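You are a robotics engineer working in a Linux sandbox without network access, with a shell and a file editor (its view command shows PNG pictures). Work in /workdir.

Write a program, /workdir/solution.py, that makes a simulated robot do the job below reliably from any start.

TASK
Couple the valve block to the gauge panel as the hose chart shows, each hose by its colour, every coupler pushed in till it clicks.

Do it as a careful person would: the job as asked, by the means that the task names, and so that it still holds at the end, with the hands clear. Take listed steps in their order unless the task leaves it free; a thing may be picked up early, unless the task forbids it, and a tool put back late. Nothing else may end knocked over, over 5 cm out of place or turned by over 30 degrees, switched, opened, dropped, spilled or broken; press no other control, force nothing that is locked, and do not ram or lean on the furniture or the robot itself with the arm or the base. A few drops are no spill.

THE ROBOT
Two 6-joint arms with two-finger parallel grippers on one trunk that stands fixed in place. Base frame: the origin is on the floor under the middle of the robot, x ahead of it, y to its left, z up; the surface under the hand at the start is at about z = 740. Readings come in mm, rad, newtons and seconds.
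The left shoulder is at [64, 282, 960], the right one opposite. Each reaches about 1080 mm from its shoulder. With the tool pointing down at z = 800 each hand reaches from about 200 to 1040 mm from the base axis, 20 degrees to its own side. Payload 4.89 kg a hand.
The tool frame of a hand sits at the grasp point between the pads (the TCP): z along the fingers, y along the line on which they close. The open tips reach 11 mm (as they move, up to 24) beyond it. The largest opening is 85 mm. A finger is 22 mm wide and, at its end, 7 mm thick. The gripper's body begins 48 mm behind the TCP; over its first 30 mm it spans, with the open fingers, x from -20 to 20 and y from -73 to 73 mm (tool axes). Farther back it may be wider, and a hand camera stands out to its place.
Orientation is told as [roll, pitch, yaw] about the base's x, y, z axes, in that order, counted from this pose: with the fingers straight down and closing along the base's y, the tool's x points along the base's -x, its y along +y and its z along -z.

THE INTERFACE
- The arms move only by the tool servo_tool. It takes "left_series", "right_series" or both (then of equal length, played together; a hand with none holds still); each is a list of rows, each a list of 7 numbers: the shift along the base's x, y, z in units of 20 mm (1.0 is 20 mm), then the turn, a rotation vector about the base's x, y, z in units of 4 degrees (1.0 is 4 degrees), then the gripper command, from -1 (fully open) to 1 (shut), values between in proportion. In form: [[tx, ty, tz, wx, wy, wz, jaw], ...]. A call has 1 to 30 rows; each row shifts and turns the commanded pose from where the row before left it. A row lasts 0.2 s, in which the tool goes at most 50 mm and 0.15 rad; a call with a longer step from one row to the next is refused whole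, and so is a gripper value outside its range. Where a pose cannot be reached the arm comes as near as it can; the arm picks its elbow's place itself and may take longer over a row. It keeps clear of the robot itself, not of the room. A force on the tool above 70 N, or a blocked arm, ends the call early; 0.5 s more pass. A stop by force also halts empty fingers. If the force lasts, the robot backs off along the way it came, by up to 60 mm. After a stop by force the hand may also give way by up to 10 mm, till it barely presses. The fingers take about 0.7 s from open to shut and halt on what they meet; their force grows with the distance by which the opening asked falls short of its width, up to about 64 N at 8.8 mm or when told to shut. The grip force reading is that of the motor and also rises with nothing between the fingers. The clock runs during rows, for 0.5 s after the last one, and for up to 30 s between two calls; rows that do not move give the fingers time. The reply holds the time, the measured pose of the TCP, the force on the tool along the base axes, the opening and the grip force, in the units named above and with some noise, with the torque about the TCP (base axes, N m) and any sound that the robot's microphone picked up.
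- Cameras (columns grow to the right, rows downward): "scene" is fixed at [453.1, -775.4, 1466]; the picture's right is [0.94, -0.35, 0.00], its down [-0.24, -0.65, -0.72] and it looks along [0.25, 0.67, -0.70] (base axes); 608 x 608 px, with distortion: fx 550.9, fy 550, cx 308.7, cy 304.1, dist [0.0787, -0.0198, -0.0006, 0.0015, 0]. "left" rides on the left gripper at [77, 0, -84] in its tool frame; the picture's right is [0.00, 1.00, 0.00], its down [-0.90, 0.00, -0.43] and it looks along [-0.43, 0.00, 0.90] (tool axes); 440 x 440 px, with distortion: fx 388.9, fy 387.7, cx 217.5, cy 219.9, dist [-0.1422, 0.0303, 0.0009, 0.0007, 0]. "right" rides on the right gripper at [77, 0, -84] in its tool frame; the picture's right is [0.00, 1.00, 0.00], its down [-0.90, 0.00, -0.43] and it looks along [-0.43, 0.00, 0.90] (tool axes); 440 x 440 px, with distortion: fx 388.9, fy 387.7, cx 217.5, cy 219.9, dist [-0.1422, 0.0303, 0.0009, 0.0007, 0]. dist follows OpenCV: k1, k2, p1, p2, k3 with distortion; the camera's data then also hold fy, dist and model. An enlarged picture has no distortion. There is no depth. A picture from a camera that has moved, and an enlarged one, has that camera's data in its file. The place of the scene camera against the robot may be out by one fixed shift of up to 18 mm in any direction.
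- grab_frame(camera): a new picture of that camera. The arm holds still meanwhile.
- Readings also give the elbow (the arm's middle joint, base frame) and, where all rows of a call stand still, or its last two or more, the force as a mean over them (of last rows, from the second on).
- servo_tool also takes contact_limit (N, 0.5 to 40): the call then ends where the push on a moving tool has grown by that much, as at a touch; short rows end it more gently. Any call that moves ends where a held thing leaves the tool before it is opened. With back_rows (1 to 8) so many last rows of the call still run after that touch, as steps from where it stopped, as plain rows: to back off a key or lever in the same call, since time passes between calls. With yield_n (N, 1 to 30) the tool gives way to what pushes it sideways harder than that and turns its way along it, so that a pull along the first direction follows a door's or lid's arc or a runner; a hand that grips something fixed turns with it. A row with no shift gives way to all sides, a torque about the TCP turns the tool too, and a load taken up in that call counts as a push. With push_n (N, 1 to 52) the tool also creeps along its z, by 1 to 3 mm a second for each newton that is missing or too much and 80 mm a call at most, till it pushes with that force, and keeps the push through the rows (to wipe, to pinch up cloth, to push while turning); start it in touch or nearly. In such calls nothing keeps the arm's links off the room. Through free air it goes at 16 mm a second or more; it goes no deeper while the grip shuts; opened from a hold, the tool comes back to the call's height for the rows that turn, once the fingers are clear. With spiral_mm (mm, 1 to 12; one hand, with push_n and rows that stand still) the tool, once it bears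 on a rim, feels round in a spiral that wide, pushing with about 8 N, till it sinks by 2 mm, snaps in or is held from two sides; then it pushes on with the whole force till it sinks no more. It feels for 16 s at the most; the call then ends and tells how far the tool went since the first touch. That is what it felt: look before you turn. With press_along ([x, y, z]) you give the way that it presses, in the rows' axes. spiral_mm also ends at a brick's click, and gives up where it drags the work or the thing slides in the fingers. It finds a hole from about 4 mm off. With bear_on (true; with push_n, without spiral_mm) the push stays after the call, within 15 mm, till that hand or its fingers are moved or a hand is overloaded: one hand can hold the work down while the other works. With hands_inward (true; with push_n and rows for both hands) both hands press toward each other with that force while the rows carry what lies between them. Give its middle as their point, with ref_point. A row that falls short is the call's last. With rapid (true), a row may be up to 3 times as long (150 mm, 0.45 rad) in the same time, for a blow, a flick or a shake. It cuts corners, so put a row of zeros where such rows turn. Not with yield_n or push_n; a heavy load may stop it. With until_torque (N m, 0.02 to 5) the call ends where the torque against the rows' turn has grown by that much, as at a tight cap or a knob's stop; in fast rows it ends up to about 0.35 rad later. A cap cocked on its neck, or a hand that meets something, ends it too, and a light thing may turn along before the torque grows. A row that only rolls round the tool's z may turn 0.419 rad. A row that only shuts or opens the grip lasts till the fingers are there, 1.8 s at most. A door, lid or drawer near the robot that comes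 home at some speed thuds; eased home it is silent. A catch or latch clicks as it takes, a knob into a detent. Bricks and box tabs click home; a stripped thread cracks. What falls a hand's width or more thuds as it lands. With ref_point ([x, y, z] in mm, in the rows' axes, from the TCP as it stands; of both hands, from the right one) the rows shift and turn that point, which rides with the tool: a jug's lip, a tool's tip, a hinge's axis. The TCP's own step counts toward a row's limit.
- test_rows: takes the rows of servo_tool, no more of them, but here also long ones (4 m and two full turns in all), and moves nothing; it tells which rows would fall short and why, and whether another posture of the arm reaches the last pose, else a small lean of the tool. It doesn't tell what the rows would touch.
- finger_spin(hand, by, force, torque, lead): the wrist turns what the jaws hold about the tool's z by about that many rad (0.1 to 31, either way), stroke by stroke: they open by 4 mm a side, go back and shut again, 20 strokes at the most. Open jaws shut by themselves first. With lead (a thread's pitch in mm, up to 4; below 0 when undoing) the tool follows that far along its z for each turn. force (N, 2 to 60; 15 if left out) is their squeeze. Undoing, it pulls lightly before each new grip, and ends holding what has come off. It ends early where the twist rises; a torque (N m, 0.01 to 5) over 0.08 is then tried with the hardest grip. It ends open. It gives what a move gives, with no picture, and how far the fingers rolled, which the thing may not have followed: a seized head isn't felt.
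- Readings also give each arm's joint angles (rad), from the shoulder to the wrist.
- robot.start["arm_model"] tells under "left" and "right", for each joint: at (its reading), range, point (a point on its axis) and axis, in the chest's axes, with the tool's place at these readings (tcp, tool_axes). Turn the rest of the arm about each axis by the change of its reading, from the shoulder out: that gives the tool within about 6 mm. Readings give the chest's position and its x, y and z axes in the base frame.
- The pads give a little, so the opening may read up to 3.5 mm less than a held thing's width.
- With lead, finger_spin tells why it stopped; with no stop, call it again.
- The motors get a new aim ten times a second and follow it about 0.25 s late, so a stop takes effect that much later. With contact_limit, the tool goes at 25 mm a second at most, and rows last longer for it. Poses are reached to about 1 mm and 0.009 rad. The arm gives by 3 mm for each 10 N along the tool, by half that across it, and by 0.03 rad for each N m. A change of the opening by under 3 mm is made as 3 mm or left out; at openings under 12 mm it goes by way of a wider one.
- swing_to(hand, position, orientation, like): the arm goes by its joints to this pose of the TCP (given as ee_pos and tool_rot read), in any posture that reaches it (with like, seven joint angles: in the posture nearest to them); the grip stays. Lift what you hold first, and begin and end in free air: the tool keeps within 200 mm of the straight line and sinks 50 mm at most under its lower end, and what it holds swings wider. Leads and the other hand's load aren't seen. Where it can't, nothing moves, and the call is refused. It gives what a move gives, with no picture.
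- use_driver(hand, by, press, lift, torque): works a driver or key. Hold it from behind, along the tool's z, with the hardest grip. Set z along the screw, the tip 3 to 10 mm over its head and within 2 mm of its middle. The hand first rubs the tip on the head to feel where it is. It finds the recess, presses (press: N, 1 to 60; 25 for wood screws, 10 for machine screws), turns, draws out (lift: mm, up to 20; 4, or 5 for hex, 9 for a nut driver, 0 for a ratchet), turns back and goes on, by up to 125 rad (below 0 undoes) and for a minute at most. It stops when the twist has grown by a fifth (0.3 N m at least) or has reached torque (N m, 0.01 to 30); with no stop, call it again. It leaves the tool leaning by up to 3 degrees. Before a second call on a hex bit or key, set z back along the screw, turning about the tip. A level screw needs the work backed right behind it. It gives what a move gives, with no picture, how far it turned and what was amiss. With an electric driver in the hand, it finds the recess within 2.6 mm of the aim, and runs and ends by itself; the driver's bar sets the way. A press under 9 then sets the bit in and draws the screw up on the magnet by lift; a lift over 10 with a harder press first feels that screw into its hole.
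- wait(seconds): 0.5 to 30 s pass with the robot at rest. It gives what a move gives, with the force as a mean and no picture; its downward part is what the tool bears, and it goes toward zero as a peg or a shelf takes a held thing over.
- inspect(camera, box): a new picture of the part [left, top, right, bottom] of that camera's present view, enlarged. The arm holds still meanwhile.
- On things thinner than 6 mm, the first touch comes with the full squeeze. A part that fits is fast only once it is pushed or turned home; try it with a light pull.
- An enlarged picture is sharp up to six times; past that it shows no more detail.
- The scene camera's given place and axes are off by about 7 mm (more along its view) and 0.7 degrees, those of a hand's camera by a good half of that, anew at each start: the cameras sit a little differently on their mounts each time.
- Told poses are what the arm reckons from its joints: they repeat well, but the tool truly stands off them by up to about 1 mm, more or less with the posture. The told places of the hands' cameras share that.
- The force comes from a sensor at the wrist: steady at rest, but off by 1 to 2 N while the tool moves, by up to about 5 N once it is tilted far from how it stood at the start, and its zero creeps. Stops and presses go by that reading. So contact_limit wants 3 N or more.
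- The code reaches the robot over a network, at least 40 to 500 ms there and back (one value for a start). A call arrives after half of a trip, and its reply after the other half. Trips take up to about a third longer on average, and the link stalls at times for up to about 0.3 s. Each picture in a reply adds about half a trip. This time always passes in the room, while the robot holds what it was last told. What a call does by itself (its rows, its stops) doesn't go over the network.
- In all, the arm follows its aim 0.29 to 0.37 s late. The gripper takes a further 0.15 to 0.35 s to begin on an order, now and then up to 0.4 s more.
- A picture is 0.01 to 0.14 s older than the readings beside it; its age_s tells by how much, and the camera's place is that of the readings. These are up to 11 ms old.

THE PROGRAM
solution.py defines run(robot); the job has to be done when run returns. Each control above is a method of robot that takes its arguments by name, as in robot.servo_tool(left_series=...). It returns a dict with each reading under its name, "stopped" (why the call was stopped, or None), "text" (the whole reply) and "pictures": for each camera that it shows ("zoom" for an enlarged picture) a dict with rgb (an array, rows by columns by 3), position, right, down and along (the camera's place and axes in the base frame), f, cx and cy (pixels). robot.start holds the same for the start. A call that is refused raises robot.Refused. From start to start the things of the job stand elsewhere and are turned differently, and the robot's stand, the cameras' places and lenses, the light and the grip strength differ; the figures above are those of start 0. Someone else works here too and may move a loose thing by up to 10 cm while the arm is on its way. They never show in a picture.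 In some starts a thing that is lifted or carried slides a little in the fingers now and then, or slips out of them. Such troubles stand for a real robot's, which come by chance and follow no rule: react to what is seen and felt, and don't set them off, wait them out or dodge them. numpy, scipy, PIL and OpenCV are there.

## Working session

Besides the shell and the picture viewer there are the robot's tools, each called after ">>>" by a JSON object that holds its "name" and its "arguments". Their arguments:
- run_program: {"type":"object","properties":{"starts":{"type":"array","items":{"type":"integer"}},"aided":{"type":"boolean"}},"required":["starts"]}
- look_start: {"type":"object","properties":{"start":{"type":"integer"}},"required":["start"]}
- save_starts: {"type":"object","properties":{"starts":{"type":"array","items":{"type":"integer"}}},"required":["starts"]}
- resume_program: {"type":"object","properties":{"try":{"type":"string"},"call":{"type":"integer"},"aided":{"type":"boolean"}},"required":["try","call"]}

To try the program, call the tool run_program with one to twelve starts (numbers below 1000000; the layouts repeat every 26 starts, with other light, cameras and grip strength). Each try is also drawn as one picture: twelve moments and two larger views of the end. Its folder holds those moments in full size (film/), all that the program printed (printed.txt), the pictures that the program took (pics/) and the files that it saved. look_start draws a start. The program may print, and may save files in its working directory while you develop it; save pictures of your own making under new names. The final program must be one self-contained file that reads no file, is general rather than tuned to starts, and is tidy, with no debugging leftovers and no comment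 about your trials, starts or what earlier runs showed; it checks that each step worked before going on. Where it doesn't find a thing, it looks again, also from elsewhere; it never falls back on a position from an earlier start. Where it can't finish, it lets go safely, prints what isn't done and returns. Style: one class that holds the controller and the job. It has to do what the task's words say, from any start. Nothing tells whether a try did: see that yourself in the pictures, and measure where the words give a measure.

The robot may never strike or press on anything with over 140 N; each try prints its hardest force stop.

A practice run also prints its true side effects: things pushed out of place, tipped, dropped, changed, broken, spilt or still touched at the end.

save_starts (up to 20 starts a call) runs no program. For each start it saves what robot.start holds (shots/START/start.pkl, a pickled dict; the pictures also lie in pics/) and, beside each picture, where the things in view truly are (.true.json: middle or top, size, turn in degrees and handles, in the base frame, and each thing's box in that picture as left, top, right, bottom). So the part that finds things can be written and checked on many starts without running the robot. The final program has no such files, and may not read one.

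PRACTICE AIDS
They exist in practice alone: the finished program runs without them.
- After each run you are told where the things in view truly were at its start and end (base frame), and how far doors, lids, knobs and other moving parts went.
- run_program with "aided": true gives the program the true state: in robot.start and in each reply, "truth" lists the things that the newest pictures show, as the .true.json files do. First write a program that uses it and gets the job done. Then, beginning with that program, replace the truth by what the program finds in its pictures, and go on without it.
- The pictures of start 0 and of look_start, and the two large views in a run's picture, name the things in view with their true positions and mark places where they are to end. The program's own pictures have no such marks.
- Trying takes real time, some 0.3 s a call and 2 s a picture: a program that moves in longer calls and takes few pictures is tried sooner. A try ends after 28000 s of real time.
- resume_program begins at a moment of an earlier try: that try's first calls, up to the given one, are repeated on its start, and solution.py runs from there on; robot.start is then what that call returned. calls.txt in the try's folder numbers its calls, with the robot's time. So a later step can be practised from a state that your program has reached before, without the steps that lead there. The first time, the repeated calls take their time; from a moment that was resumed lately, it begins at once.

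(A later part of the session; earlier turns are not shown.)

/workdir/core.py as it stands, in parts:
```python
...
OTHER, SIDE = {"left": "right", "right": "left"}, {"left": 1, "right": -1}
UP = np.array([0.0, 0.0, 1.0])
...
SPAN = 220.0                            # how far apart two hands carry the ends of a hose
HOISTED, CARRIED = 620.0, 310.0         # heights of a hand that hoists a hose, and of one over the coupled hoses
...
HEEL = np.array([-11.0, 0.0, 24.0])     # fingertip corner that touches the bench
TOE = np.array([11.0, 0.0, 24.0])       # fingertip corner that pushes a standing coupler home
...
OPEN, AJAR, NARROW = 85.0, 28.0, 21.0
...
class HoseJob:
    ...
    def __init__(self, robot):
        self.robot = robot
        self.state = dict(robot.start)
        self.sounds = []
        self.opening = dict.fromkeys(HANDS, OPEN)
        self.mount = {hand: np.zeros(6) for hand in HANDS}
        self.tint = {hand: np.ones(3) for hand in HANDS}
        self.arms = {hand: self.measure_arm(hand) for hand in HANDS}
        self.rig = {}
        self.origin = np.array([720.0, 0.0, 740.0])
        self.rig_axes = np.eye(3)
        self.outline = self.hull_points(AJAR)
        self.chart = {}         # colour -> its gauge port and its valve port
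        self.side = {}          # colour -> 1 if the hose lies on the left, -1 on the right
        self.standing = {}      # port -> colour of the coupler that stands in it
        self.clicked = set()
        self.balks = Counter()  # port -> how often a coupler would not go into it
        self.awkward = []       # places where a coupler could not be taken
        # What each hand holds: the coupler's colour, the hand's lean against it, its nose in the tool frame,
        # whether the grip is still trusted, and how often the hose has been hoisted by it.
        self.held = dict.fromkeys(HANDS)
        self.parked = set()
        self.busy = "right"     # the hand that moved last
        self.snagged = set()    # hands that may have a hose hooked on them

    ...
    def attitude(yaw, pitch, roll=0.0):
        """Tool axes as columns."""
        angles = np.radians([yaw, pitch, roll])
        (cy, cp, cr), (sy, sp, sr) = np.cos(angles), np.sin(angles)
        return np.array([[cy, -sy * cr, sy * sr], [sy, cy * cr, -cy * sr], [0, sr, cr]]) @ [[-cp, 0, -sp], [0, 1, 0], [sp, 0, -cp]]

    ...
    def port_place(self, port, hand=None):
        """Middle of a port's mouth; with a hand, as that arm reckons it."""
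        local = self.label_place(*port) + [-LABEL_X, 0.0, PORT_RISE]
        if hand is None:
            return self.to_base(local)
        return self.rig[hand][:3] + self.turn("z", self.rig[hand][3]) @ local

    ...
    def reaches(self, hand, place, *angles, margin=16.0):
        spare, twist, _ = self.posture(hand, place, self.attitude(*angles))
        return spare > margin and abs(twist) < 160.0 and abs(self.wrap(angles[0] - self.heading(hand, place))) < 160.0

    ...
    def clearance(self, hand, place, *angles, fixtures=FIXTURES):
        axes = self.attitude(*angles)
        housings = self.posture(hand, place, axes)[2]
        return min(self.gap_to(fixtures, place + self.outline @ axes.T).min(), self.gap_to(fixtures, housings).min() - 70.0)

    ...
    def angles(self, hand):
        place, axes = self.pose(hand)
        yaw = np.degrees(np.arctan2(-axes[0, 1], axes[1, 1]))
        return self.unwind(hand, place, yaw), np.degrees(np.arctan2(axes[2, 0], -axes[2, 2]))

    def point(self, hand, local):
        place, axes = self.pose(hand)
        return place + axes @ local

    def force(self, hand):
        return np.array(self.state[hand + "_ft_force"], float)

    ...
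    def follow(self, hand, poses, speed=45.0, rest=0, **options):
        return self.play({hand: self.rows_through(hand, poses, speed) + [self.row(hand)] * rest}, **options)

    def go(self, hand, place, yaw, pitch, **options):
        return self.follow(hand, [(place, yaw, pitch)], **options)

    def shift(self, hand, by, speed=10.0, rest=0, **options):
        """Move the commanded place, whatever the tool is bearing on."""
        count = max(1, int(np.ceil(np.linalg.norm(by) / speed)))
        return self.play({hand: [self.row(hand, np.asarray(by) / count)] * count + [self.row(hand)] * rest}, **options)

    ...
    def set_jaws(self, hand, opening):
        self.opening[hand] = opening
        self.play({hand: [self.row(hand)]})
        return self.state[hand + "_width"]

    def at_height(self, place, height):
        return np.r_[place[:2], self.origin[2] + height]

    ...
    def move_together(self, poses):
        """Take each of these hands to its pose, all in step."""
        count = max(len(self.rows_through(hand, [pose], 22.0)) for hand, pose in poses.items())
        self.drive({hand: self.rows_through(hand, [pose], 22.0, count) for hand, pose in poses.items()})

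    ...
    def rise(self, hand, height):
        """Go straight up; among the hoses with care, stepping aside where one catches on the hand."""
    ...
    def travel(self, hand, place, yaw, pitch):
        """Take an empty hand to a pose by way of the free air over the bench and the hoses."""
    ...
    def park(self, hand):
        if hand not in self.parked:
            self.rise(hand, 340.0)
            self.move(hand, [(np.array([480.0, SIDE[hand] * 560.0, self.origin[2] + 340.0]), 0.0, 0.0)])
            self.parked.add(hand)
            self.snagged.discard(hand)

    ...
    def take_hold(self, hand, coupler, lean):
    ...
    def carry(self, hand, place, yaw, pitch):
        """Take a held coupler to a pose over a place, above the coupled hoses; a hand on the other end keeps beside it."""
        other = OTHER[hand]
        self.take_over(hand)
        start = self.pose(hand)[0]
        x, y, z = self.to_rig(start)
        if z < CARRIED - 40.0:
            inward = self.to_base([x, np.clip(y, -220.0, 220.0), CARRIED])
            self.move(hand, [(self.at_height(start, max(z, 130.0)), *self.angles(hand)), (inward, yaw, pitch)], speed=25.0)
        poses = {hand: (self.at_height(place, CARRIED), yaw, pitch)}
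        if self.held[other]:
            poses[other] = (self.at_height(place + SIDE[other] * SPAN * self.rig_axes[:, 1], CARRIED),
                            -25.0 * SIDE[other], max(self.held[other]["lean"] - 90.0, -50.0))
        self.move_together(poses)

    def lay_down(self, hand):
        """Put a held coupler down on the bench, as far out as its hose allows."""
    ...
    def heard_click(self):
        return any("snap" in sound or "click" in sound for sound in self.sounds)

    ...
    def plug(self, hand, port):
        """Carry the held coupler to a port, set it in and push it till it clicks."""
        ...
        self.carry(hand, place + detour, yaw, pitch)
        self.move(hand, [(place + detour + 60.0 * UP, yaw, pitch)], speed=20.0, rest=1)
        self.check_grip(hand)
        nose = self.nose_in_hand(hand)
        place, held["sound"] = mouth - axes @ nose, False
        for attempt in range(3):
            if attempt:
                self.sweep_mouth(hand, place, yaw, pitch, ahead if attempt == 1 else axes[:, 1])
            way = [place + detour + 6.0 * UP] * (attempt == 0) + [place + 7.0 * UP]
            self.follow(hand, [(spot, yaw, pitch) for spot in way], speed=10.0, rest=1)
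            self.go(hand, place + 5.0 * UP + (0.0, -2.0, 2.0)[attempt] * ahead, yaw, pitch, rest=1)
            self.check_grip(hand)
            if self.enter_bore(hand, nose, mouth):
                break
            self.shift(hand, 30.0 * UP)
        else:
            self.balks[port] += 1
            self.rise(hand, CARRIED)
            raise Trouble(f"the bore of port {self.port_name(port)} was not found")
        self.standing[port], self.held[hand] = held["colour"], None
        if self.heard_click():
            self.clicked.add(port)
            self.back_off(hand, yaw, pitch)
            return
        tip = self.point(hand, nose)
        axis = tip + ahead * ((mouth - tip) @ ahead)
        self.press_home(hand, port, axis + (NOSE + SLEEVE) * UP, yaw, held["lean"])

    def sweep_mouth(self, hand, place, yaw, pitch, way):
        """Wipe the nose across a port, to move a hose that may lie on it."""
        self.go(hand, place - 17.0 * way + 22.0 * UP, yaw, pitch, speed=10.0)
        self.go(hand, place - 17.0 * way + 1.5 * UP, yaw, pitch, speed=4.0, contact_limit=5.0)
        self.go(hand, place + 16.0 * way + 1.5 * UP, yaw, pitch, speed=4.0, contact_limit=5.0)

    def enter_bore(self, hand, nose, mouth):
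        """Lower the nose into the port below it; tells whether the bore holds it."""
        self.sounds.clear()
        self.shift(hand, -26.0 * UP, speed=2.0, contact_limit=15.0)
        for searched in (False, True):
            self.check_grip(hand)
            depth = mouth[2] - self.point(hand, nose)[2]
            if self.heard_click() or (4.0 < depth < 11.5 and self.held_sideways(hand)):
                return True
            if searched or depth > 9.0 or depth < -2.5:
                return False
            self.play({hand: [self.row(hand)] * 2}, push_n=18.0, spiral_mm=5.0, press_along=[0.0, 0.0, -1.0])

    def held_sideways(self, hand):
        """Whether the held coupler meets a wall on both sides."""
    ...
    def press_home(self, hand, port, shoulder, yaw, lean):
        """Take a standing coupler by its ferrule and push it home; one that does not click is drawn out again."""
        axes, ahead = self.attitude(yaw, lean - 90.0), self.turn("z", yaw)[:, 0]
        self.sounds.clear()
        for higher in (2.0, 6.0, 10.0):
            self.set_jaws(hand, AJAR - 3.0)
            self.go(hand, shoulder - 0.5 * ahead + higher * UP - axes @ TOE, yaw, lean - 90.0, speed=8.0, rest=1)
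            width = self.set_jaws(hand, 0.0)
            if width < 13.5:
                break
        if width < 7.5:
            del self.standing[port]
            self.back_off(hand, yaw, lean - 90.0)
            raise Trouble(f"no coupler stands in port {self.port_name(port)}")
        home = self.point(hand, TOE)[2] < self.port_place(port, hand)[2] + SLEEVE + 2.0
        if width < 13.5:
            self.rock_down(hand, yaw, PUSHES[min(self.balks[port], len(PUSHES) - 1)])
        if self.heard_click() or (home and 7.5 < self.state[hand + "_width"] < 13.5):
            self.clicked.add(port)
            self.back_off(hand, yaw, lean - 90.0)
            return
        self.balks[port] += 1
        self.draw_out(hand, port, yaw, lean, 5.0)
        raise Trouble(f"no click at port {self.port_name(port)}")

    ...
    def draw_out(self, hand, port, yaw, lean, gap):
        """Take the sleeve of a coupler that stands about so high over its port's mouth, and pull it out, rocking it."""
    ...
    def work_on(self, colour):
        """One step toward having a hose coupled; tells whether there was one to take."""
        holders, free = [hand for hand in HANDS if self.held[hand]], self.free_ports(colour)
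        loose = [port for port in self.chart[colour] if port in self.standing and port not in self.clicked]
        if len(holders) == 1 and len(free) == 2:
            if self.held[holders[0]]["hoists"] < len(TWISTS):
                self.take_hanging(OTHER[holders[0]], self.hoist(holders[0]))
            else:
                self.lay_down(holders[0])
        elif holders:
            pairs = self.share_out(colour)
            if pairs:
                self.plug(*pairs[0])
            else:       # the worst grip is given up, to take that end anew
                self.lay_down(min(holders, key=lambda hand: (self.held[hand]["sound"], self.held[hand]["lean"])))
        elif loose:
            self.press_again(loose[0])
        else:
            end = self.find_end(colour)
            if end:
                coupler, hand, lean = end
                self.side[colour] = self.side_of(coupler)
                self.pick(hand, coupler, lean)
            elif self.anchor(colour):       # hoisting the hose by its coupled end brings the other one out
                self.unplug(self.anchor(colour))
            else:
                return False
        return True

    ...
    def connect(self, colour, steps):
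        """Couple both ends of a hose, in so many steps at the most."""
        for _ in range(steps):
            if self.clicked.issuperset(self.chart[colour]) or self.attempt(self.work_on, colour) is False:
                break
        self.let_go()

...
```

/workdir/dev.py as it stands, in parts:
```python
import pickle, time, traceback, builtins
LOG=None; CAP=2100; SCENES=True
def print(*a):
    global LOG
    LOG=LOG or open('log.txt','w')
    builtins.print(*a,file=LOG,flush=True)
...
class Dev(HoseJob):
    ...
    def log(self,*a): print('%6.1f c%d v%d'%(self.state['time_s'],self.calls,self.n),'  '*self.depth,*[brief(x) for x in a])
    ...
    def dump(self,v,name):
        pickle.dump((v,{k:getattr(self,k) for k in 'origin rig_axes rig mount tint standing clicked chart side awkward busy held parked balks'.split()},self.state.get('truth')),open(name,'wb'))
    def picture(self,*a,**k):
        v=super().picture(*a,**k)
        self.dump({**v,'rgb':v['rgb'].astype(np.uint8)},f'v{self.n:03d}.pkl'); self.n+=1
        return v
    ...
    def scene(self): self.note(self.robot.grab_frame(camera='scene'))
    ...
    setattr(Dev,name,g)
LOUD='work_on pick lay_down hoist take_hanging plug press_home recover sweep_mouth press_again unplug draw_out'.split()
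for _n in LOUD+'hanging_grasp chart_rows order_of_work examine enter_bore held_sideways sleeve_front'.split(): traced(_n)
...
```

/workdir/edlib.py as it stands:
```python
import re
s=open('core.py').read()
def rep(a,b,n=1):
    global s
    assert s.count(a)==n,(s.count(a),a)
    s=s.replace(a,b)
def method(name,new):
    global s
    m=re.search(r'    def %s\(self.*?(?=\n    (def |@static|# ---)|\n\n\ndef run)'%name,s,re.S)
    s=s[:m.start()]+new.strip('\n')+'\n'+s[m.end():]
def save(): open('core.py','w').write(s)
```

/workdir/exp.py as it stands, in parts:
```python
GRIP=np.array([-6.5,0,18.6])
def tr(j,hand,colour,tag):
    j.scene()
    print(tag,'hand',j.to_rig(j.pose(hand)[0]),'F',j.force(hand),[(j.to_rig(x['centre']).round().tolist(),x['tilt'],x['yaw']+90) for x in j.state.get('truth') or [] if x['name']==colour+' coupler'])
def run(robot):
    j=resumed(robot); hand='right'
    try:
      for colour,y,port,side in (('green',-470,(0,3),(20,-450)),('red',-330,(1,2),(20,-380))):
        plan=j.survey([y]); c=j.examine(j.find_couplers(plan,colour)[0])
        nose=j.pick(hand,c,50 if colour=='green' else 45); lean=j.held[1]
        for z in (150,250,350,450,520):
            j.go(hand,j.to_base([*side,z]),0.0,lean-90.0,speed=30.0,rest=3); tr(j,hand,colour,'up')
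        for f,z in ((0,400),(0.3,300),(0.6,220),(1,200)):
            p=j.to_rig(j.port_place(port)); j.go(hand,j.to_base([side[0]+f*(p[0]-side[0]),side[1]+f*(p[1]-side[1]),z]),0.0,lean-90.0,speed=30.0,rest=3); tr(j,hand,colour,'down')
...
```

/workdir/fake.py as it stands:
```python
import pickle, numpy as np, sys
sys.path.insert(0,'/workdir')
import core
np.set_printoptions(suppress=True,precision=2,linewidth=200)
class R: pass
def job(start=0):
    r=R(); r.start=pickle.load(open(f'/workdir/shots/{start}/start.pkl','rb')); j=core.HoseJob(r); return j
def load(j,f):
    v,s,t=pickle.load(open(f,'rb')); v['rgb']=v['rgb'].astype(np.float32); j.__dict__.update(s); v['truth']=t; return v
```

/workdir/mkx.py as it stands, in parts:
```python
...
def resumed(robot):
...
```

```bash
cd /workdir && cat mkx.py; cat > ed10.py <<'EOF'
from edlib import *
rep('''        self.awkward = []       #''','''        self.blocked = set()    # ports that are to be cleared before the next try
        self.awkward = []       #''')
rep('''            self.balks[port] += 1
            self.rise(hand, CARRIED)
''','''            self.balk(port)
            self.rise(hand, CARRIED)
''')
rep('''        self.balks[port] += 1
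        self.draw_out(''','''        self.balk(port)
        self.draw_out(''')
rep('''    def sweep_mouth(self''','''    def balk(self, port):
        self.balks[port] += 1
        if self.balks[port] > 1:
            self.blocked.add(port)

    def clear_port(self, hand, port):
        """Pinch a hose that may hang low over a port, and lift it away; the other hand waits aside with its coupler."""
        holder, mouth = OTHER[hand], self.port_place(port, hand)
        self.blocked.remove(port)
        self.carry(holder, *self.beside(holder, mouth))
        for yaw in SIDE[hand] * np.array([-80.0, -10.0]):
            places = {pitch: mouth + 5.0 * UP - self.attitude(yaw, pitch) @ (HEEL + TOE) / 2 for pitch in (-10.0, -25.0)}
            pitch = next((pitch for pitch, place in places.items()
                          if self.reaches(hand, place + 100.0 * UP, yaw, pitch) and self.clearance(hand, place, yaw, pitch) > 0), None)
            if pitch is None:
                continue
            self.opening[hand] = AJAR
            self.travel(hand, self.at_height(places[pitch], CARRIED), yaw, pitch)
            self.go(hand, places[pitch], yaw, pitch, speed=20.0, contact_limit=8.0)
            caught = self.set_jaws(hand, 0.0) > 2.5
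            if caught:
                self.shift(hand, 90.0 * UP + (-30.0, 30.0)[self.balks[port] % 2] * self.rig_axes[:, 0], contact_limit=7.0)
            self.set_jaws(hand, AJAR)
            self.rise(hand, CARRIED)
            if caught:
                return

    def sweep_mouth(self''')
rep('''            poses[other] = (self.at_height(place + SIDE[other] * SPAN * self.rig_axes[:, 1], CARRIED),
                            -25.0 * SIDE[other], max(self.held[other]["lean"] - 90.0, -50.0))
        self.move_together(poses)
''','''            poses[other] = self.beside(other, place)
        self.move_together(poses)

    def beside(self, hand, place):
        """The pose in which a hand with a coupler leaves room for the other hand to work at a place."""
        return (self.at_height(place + SIDE[hand] * SPAN * self.rig_axes[:, 1], CARRIED),
                -25.0 * SIDE[hand], max(self.held[hand]["lean"] - 90.0, -50.0))
''')
rep('''            if pairs:
                self.plug(*pairs[0])
            else:       # the worst grip is given up, to take that end anew
                self.lay_down(min(holders, key=lambda hand: (self.held[hand]["sound"], self.held[hand]["lean"])))
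''','''            if not pairs:       # the worst grip is given up, to take that end anew
                self.lay_down(min(holders, key=lambda hand: (self.held[hand]["sound"], self.held[hand]["lean"])))
            elif len(pairs) == 1 and pairs[0][1] in self.blocked:
                self.clear_port(OTHER[holders[0]], pairs[0][1])
            else:
                self.plug(*min(pairs, key=lambda pair: pair[1] in self.blocked))
''')
rep('''            self.set_jaws(hand, AJAR - 3.0)
            self.go(hand, place - 1.5 * UP, yaw, pitch, speed=5.0, rest=1, contact_limit=10.0)
            self.take_hold(hand, coupler, lean)
            idle, held, self.held[hand] = self.force(hand), self.held[hand], None
''','''            self.set_jaws(hand, AJAR - 3.0)
            idle = self.force(hand)
            self.go(hand, place - 1.5 * UP, yaw, pitch, speed=5.0, rest=1, contact_limit=10.0)
            self.take_hold(hand, coupler, lean)
            held, self.held[hand] = self.held[hand], None
''')
rep('''            way = [place + detour + 6.0 * UP] * (attempt == 0) + [place + 7.0 * UP]
            self.follow(hand, [(spot, yaw, pitch) for spot in way], speed=10.0, rest=1)
            self.go(hand, place + 5.0 * UP + (0.0, -2.0, 2.0)[attempt] * ahead, yaw, pitch, rest=1)
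''','''            if attempt == 0 and detour.any():       # low down, it is the sleeve's side that meets a hose
                self.follow(hand, [(place + detour + 2.0 * UP, yaw, pitch), (place + 2.0 * UP, yaw, pitch)],
                            speed=10.0, contact_limit=8.0)
            self.go(hand, place + 7.0 * UP, yaw, pitch, speed=10.0, rest=1)
            self.go(hand, place + 5.0 * UP + (0.0, -2.0, 2.0)[attempt] * ahead, yaw, pitch, rest=1)
''') if False else None
rep('''            depth = mouth[2] - self.point(hand, nose)[2]
            if self.heard_click() or (4.0 < depth < 11.5 and self.held_sideways(hand)):
                return True
            if searched or depth > 9.0 or depth < -2.5:
''','''            *off, depth = mouth - self.point(hand, nose)
            if self.heard_click() or (4.0 < depth < 11.5 and np.hypot(*off) < 8.0 and self.held_sideways(hand)):
                return True
            if searched or depth > 9.0 or depth < -2.5:
''')
save()
EOF
cp core.py core_v4d.py; python ed10.py; sed -n '/def plug(self/,/def balk/p' core.py; head -3 runs/025_start45/calls.txt; grep -n -E '^ *(531|560|561|880|909)\b' runs/025_start45/calls.txt | cut -c1-150; ls runs/025_start45/s*.pkl | tr '\n' ' '
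```

```text
# usage: mkx.py state.pkl exp.py  -> solution.py with embedded state
import sys,pickle,base64,zlib
v,s,t=pickle.load(open(sys.argv[1],'rb'))
st=pickle.load(open('/workdir/shots/%d/start.pkl'%(int(sys.argv[1].split('start')[1].split('/')[0])%26),'rb'))
import numpy as np
def plain(o):
    if isinstance(o,np.ndarray): return 'np.array(%r)'%o.tolist()
    if isinstance(o,dict): return '{'+', '.join('%r: %s'%(k,plain(x)) for k,x in o.items())+'}'
    if isinstance(o,set): return 'set(%s)'%plain(list(o))
    if isinstance(o,(list,)): return '['+', '.join(plain(x) for x in o)+']'
    if isinstance(o,(tuple,)): return '('+''.join(plain(x)+', ' for x in o)+')'
    if isinstance(o,np.generic): return repr(o.item())
    return repr(o)
dev=open('dev.py').read().split('def run(robot)')[0]
open('solution.py','w').write(open('core.py').read()+dev+'\nSAVED='+plain(s)+'\nARM='+repr(st['arm_model'])+'''
def resumed(robot):
    np.set_printoptions(suppress=True,precision=1,linewidth=200)
    robot.start.setdefault('arm_model',ARM)
    j=Dev(robot); j.__dict__.update(SAVED); j.held=j.held or dict.fromkeys(HANDS)
    for h in HANDS: j.opening[h]=0.0 if j.state[h+'_grasp_force']>20 else j.state[h+'_width']
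    return j
'''+open(sys.argv[2]).read())
    def plug(self, hand, port):
        """Carry the held coupler to a port, set it in and push it till it clicks."""
        held = self.held[hand]
        yaw, pitch = self.plug_yaw(hand, port, held["lean"]), held["lean"] - 90.0
        mouth, axes, ahead = self.port_place(port, hand), self.attitude(yaw, pitch), self.turn("z", yaw)[:, 0]
        place = mouth - axes @ held["nose"]
        detours = [self.turn("z", yaw)[:, :2] @ detour for detour in DETOURS]
        detours = [detour for detour in detours
                   if not detour.any() or self.clearance(hand, place + detour + 7.0 * UP, yaw, pitch) > 2.0]
        detour = detours[self.balks[port] % len(detours)]
        self.carry(hand, place + detour, yaw, pitch)
        self.move(hand, [(place + detour + 60.0 * UP, yaw, pitch)], speed=20.0, rest=1)
        self.check_grip(hand)
        nose = self.nose_in_hand(hand)
        place, held["sound"] = mouth - axes @ nose, False
        for attempt in range(3):
            if attempt:
                self.sweep_mouth(hand, place, yaw, pitch, ahead if attempt == 1 else axes[:, 1])
            way = [place + detour + 6.0 * UP] * (attempt == 0) + [place + 7.0 * UP]
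            self.follow(hand, [(spot, yaw, pitch) for spot in way], speed=10.0, rest=1)
            self.go(hand, place + 5.0 * UP + (0.0, -2.0, 2.0)[attempt] * ahead, yaw, pitch, rest=1)
            self.check_grip(hand)
            if self.enter_bore(hand, nose, mouth):
                break
            self.shift(hand, 30.0 * UP)
        else:
            self.balk(port)
            self.rise(hand, CARRIED)
            raise Trouble(f"the bore of port {self.port_name(port)} was not found")
        self.standing[port], self.held[hand] = held["colour"], None
        if self.heard_click():
            self.clicked.add(port)
            self.back_off(hand, yaw, pitch)
            return
        tip = self.point(hand, nose)
        axis = tip + ahead * ((mouth - tip) @ ahead)
        self.press_home(hand, port, axis + (NOSE + SLEEVE) * UP, yaw, held["lean"])

    def balk(self, port):
1 2.3 s servo_tool
2 4.9 s servo_tool
3 5.2 s grab_frame
531:531 1275.9 s grab_frame
560:560 1345.5 s servo_tool
561:561 1345.8 s grab_frame
880:880 2099.1 s grab_frame
909:909 2176.4 s grab_frame
runs/025_start45/s0043.pkl runs/025_start45/s0061.pkl runs/025_start45/s0082.pkl runs/025_start45/s0104.pkl runs/025_start45/s0125.pkl runs/025_start45/s0147.pkl runs/025_start45/s0168.pkl runs/025_start45/s0188.pkl runs/025_start45/s0209.pkl runs/025_start45/s0231.pkl runs/025_start45/s0256.pkl runs/025_start45/s0275.pkl runs/025_start45/s0296.pkl runs/025_start45/s0319.pkl runs/025_start45/s0342.pkl runs/025_start45/s0361.pkl runs/025_start45/s0383.pkl runs/025_start45/s0417.pkl runs/025_start45/s0442.pkl runs/025_start45/s0449.pkl runs/025_start45/s0472.pkl runs/025_start45/s0490.pkl runs/025_start45/s0509.pkl runs/025_start45/s0531.pkl runs/025_start45/s0561.pkl runs/025_start45/s0591.pkl runs/025_start45/s0598.pkl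 runs/025_start45/s0620.pkl runs/025_start45/s0648.pkl runs/025_start45/s0672.pkl runs/025_start45/s0693.pkl runs/025_start45/s0713.pkl runs/025_start45/s0734.pkl runs/025_start45/s0757.pkl runs/025_start45/s0778.pkl runs/025_start45/s0798.pkl runs/025_start45/s0836.pkl runs/025_start45/s0859.pkl runs/025_start45/s0880.pkl 
```

```bash
cd /workdir && cat > ed11.py <<'EOF'
from edlib import *
rep('''            way = [place + detour + 6.0 * UP] * (attempt == 0) + [place + 7.0 * UP]
            self.follow(hand, [(spot, yaw, pitch) for spot in way], speed=10.0, rest=1)
''','''            elif detour.any():      # low down, it is the side of the sleeve that pushes a hose away
                self.follow(hand, [(spot + 1.5 * UP, yaw, pitch) for spot in (place + detour, place)], contact_limit=8.0)
            self.go(hand, place + 7.0 * UP, yaw, pitch, speed=10.0, rest=1)
''')
save()
EOF
python ed11.py; python - <<'EOF'
import re,glob,numpy as np
for f in sorted(glob.glob('/workdir/runs/02[245]_start*/log.txt')):
    L=open(f).read().split('\n'); o=[]
    for i,l in enumerate(L):
        if '< held_sideways True' in l:
            p=np.array(re.search(r'\. \[(.*?)\]',L[i-1]).group(1).split(),float)
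            if np.hypot(*p[:2])>3:
                nxt=next((x for x in L[i:] if 'snap' in x or 'Trouble' in x),''); o.append((round(np.hypot(*p[:2]),1),p[2],'snap' if 'snap' in nxt else nxt[9:30]))
    if o: print(f[14:25],[(float(a),float(b),c) for a,b,c in o])
EOF
sed -i "s/busy held parked balks'/busy held parked balks blocked'/; s/sweep_mouth press_again/sweep_mouth clear_port press_again/; s/CAP=2100/CAP=3000/" dev.py
cat > exp.py <<'EOF'
def run(robot):
    j=resumed(robot); j.balks=Counter({(1,2):2}); j.blocked={(1,2)}
    f=j.set_jaws
    def sj(h,o):
        w=f(h,o); j.log('jaws',h,o,w,j.point(h,(HEEL+TOE)/2)-j.port_place((1,2),h),np.array(j.angles(h)),j.force(h))
        if o in (0.0,AJAR) and not j.held[h] and j.depth==2: j.picture(h)
        return w
    j.set_jaws=sj
    try: j.connect('red',6); j.park('left'); j.park('right')
    except Exception: print(traceback.format_exc())
    j.scene(); j.log('END')
EOF
python mkx.py runs/025_start45/s0531.pkl exp.py && python -c "import solution"
```

```text
022_start30 [(7.1, -5.5, 'snap'), (3.4, -6.9, 'snap'), (4.0, -8.0, 'snap')]
022_start33 [(3.4, -8.5, 'snap')]
022_start36 [(3.2, -9.0, 'snap')]
022_start41 [(5.9, -7.3, 'snap')]
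024_start27 [(3.5, -9.9, 'snap'), (4.1, -5.9, 'snap')]
024_start30 [(4.2, -7.7, 'snap'), (3.7, -5.7, 'snap')]
024_start32 [(3.4, -5.8, 'snap')]
024_start39 [(5.4, -6.4, 'snap')]
025_start37 [(3.7, -4.2, 'no click at port A')]
025_start40 [(4.0, -7.2, 'no click at port L')]
025_start42 [(3.5, -6.3, 'snap')]
025_start45 [(15.3, -7.7, 'no coupler stands in '), (5.3, -4.1, 'no coupler stands in ')]
```

>>> {"name": "resume_program", "arguments": {"try": "025_start45", "call": 531, "aided": true}}

```text
start 45: the program ran to its end; ended at 1426 s after 60 calls; force stops 0; side effects: none; picture: runs/026_start45/film.png
truly, at the start (base frame, mm): red test hose middle [742.0, -419.0, 743.0]; red coupler middle [597.0, -371.0, 748.0], turned -101.0 degrees; red coupler middle [589.0, -410.0, 748.0], turned -101.0 degrees; blue test hose middle [764.0, 326.0, 744.0]; blue coupler middle [625.0, 387.0, 748.0], turned -109.0 degrees; blue coupler middle [612.0, 348.0, 748.0], turned -104.0 degrees; yellow test hose middle [788.0, 254.0, 748.0]; yellow coupler middle [663.0, 172.0, 748.0], turned -51.0 degrees; yellow coupler middle [684.0, 138.0, 748.0], turned -50.0 degrees; green test hose middle [807.0, -570.0, 743.0]; green coupler middle [672.0, -498.0, 748.0], turned -110.0 degrees; green coupler middle [658.0, -535.0, 748.0], turned -110.0 degrees; black test hose middle [856.0, 294.0, 744.0]; black coupler middle [699.0, 282.0, 748.0], turned -87.0 degrees; black coupler middle [713.0, 259.0, 748.0], turned -83.0 degrees; orange test hose middle [787.0, -338.0, 743.0]
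truly, at the end (base frame, mm): red test hose middle [802.0, -37.0, 838.0]; red coupler middle [698.0, 35.0, 812.0], turned 175.0 degrees; red coupler middle [836.0, -53.0, 804.0], turned 174.0 degrees; blue test hose middle [799.0, -54.0, 827.0]; blue coupler middle [836.0, 55.0, 804.0], turned 45.0 degrees; blue coupler middle [698.0, -11.0, 812.0], turned -92.0 degrees; yellow test hose middle [802.0, -45.0, 830.0]; yellow coupler middle [698.0, -57.0, 812.0], turned -89.0 degrees; yellow coupler middle [836.0, -161.0, 804.0], turned 78.0 degrees; green test hose middle [807.0, -570.0, 743.0]; green coupler middle [672.0, -498.0, 748.0], turned -110.0 degrees; green coupler middle [658.0, -535.0, 748.0], turned -110.0 degrees; black test hose middle [571.0, 280.0, 743.0]; black coupler middle [681.0, 360.0, 748.0], turned -62.0 degrees; black coupler middle [683.0, 390.0, 749.0], turned -37.0 degrees; orange test hose middle [729.0, -81.0, 831.0]
```

```bash
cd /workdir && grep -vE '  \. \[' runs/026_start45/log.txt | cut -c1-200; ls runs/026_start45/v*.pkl
```

```text
1275.9 c0 v0  > work_on red
1275.9 c0 v0    > plug left (0 0)
1281.4 c3 v1      < sleeve_front -3.0 cpu 0.02
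1281.4 c3 v1      inhand [ 1.4  0.3 -1. ] 8 w 16.0
1294.9 c7 v1        !! ['the left tool went since the first touch: [2.3, 0.6, -5.9]', 'stopped in row 2 (left hand): it sank and bears again, or is held from two sides; the commanded pose is now the m
1299.0 c10 v1        < held_sideways True cpu 0.01
1299.0 c10 v1      < enter_bore True cpu 0.02
1299.0 c10 v1      > press_home left (0 0) [699.1  35.  833.5] 0 30
1300.8 c11 v1        jaws left 25.0 25.5 [-134.    87.8   22.8] [ -0.3 -62.1] [ 1.6 -1.5  4. ]
1304.8 c13 v1        jaws left 0.00 9.2 [-132.8   87.7   55.5] [  0.2 -59.9] [ 0.9 -1.1  4. ]
1307.0 c15 v1        HEARD snap
1314.9 c18 v1        jaws left 26.0 26.5 [-134.    87.3   48.4] [ -0. -60.] [ 1.2 -1.1  4.1]
1318.6 c21 v1  < work_on True cpu 0.14
1318.6 c21 v1  > work_on red
1318.6 c21 v1    > clear_port left (1 2)
1350.8 c27 v1      jaws left 0.00 4.4 [1.1 0.4 5.2] [-79.6 -10.2] [1.8 0.2 2.8]
1352.7 c29 v2      !! ['stopped in row 2 (left hand): the held thing left the tool; the commanded pose is now the measured one']
1354.3 c30 v2      jaws left 28.0 27.9 [-3.8  0.2 16.8] [-79.5 -10.2] [ 1.2 -0.2  1.1]
1364.8 c33 v3  < work_on True cpu 0.09
1364.8 c33 v3  > work_on red
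1364.8 c33 v3    > plug right (1 2)
1377.8 c38 v4      < sleeve_front 1.50 cpu 0.02
1377.8 c38 v4      inhand [0.5 0.7 0.7] 0 w 16.0
1392.7 c45 v4        < held_sideways True cpu 0.02
1392.7 c45 v4      < enter_bore True cpu 0.03
1392.7 c45 v4      > press_home right (1 2) [836.4 -53.1 824.6] 80 50.0
1394.4 c46 v4        jaws right 25.0 25.2 [-0.3 -1.3 19.6] [ 79.9 -40.1] [-0.2  1.  -0.3]
1398.2 c48 v4        jaws right 0.00 9.2 [ 1.3  8.4 44.1] [ 79.9 -40.1] [-0.7  0.3 -2.5]
1402.7 c51 v4        HEARD snap
1410.1 c54 v4        jaws right 26.0 25.8 [ 1.4  7.9 34.9] [ 80.1 -40. ] [-0.2  0.3 -2.6]
1413.7 c57 v4  < work_on True cpu 0.18
1425.5 c60 v4  END
runs/026_start45/v000.pkl
runs/026_start45/v001.pkl
runs/026_start45/v002.pkl
runs/026_start45/v003.pkl
```

```bash
cd /workdir && python vw.py runs/026_start45 3 440 1 2 3
```

```text
(no output)
```

View /workdir/v/a.png

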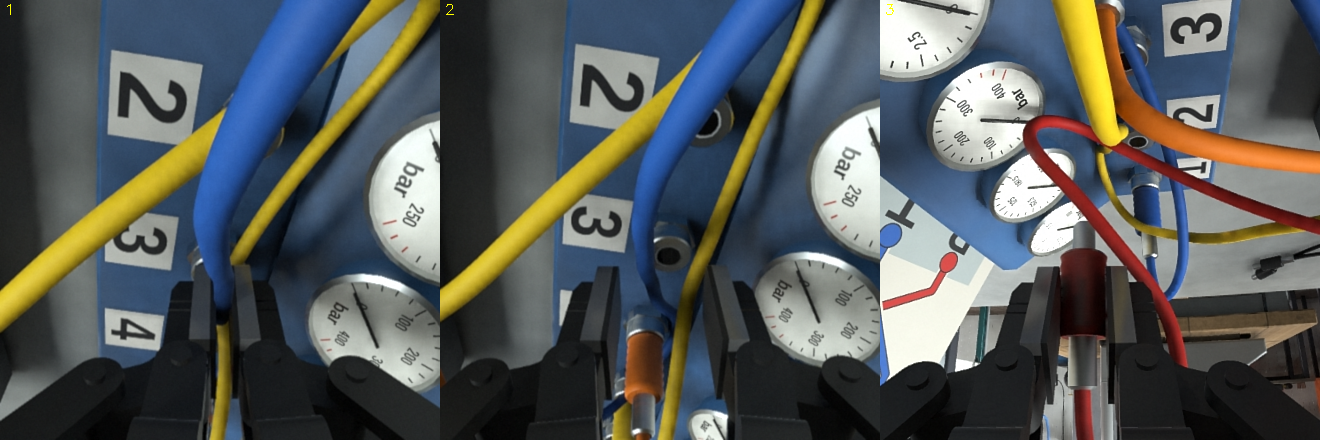

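```bash
cd /workdir && cat > ed12.py <<'EOF'
from edlib import *
method('clear_port','''
    def clear_port(self, hand, port):
        """Pinch a hose that may hang low over a port, and lift it away; the other hand waits aside with its coupler."""
        mouth = self.port_place(port, hand)
        self.blocked.remove(port)
        self.carry(OTHER[hand], *self.beside(OTHER[hand], mouth))
        for yaw in SIDE[hand] * np.array([-80.0, -10.0]):
            for pitch in (-10.0, -25.0):
                place = mouth + 5.0 * UP - self.attitude(yaw, pitch) @ (HEEL + TOE) / 2
                if self.reaches(hand, place + 100.0 * UP, yaw, pitch) and self.clearance(hand, place, yaw, pitch) > 0.0:
                    if self.lift_hose(hand, place, yaw, pitch, (-30.0, 30.0)[self.balks[port] % 2]):
                        return
                    break

    def lift_hose(self, hand, place, yaw, pitch, outward):
        """Shut the fingers at a pose, and draw what they catch up and outward; tells whether they caught anything."""
        self.opening[hand] = AJAR
        self.travel(hand, self.at_height(place, CARRIED), yaw, pitch)
        self.go(hand, place, yaw, pitch, speed=20.0, contact_limit=8.0)
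        caught = self.set_jaws(hand, 0.0) > 2.5
        for share in (0.3, 1.0):
            if self.state[hand + "_width"] > 2.5:
                self.go(hand, place + share * self.rig_axes @ [outward, 0.0, 90.0], yaw, pitch, contact_limit=7.0)
        self.set_jaws(hand, AJAR)
        self.rise(hand, CARRIED)
        return caught
''')
save()
EOF
python ed12.py; cat core.py dev.py > solution.py && python -c "import solution" && python -m pyflakes core.py; cp core.py core_v5a.py
```

```text
python3.13: No module named pyflakes
```

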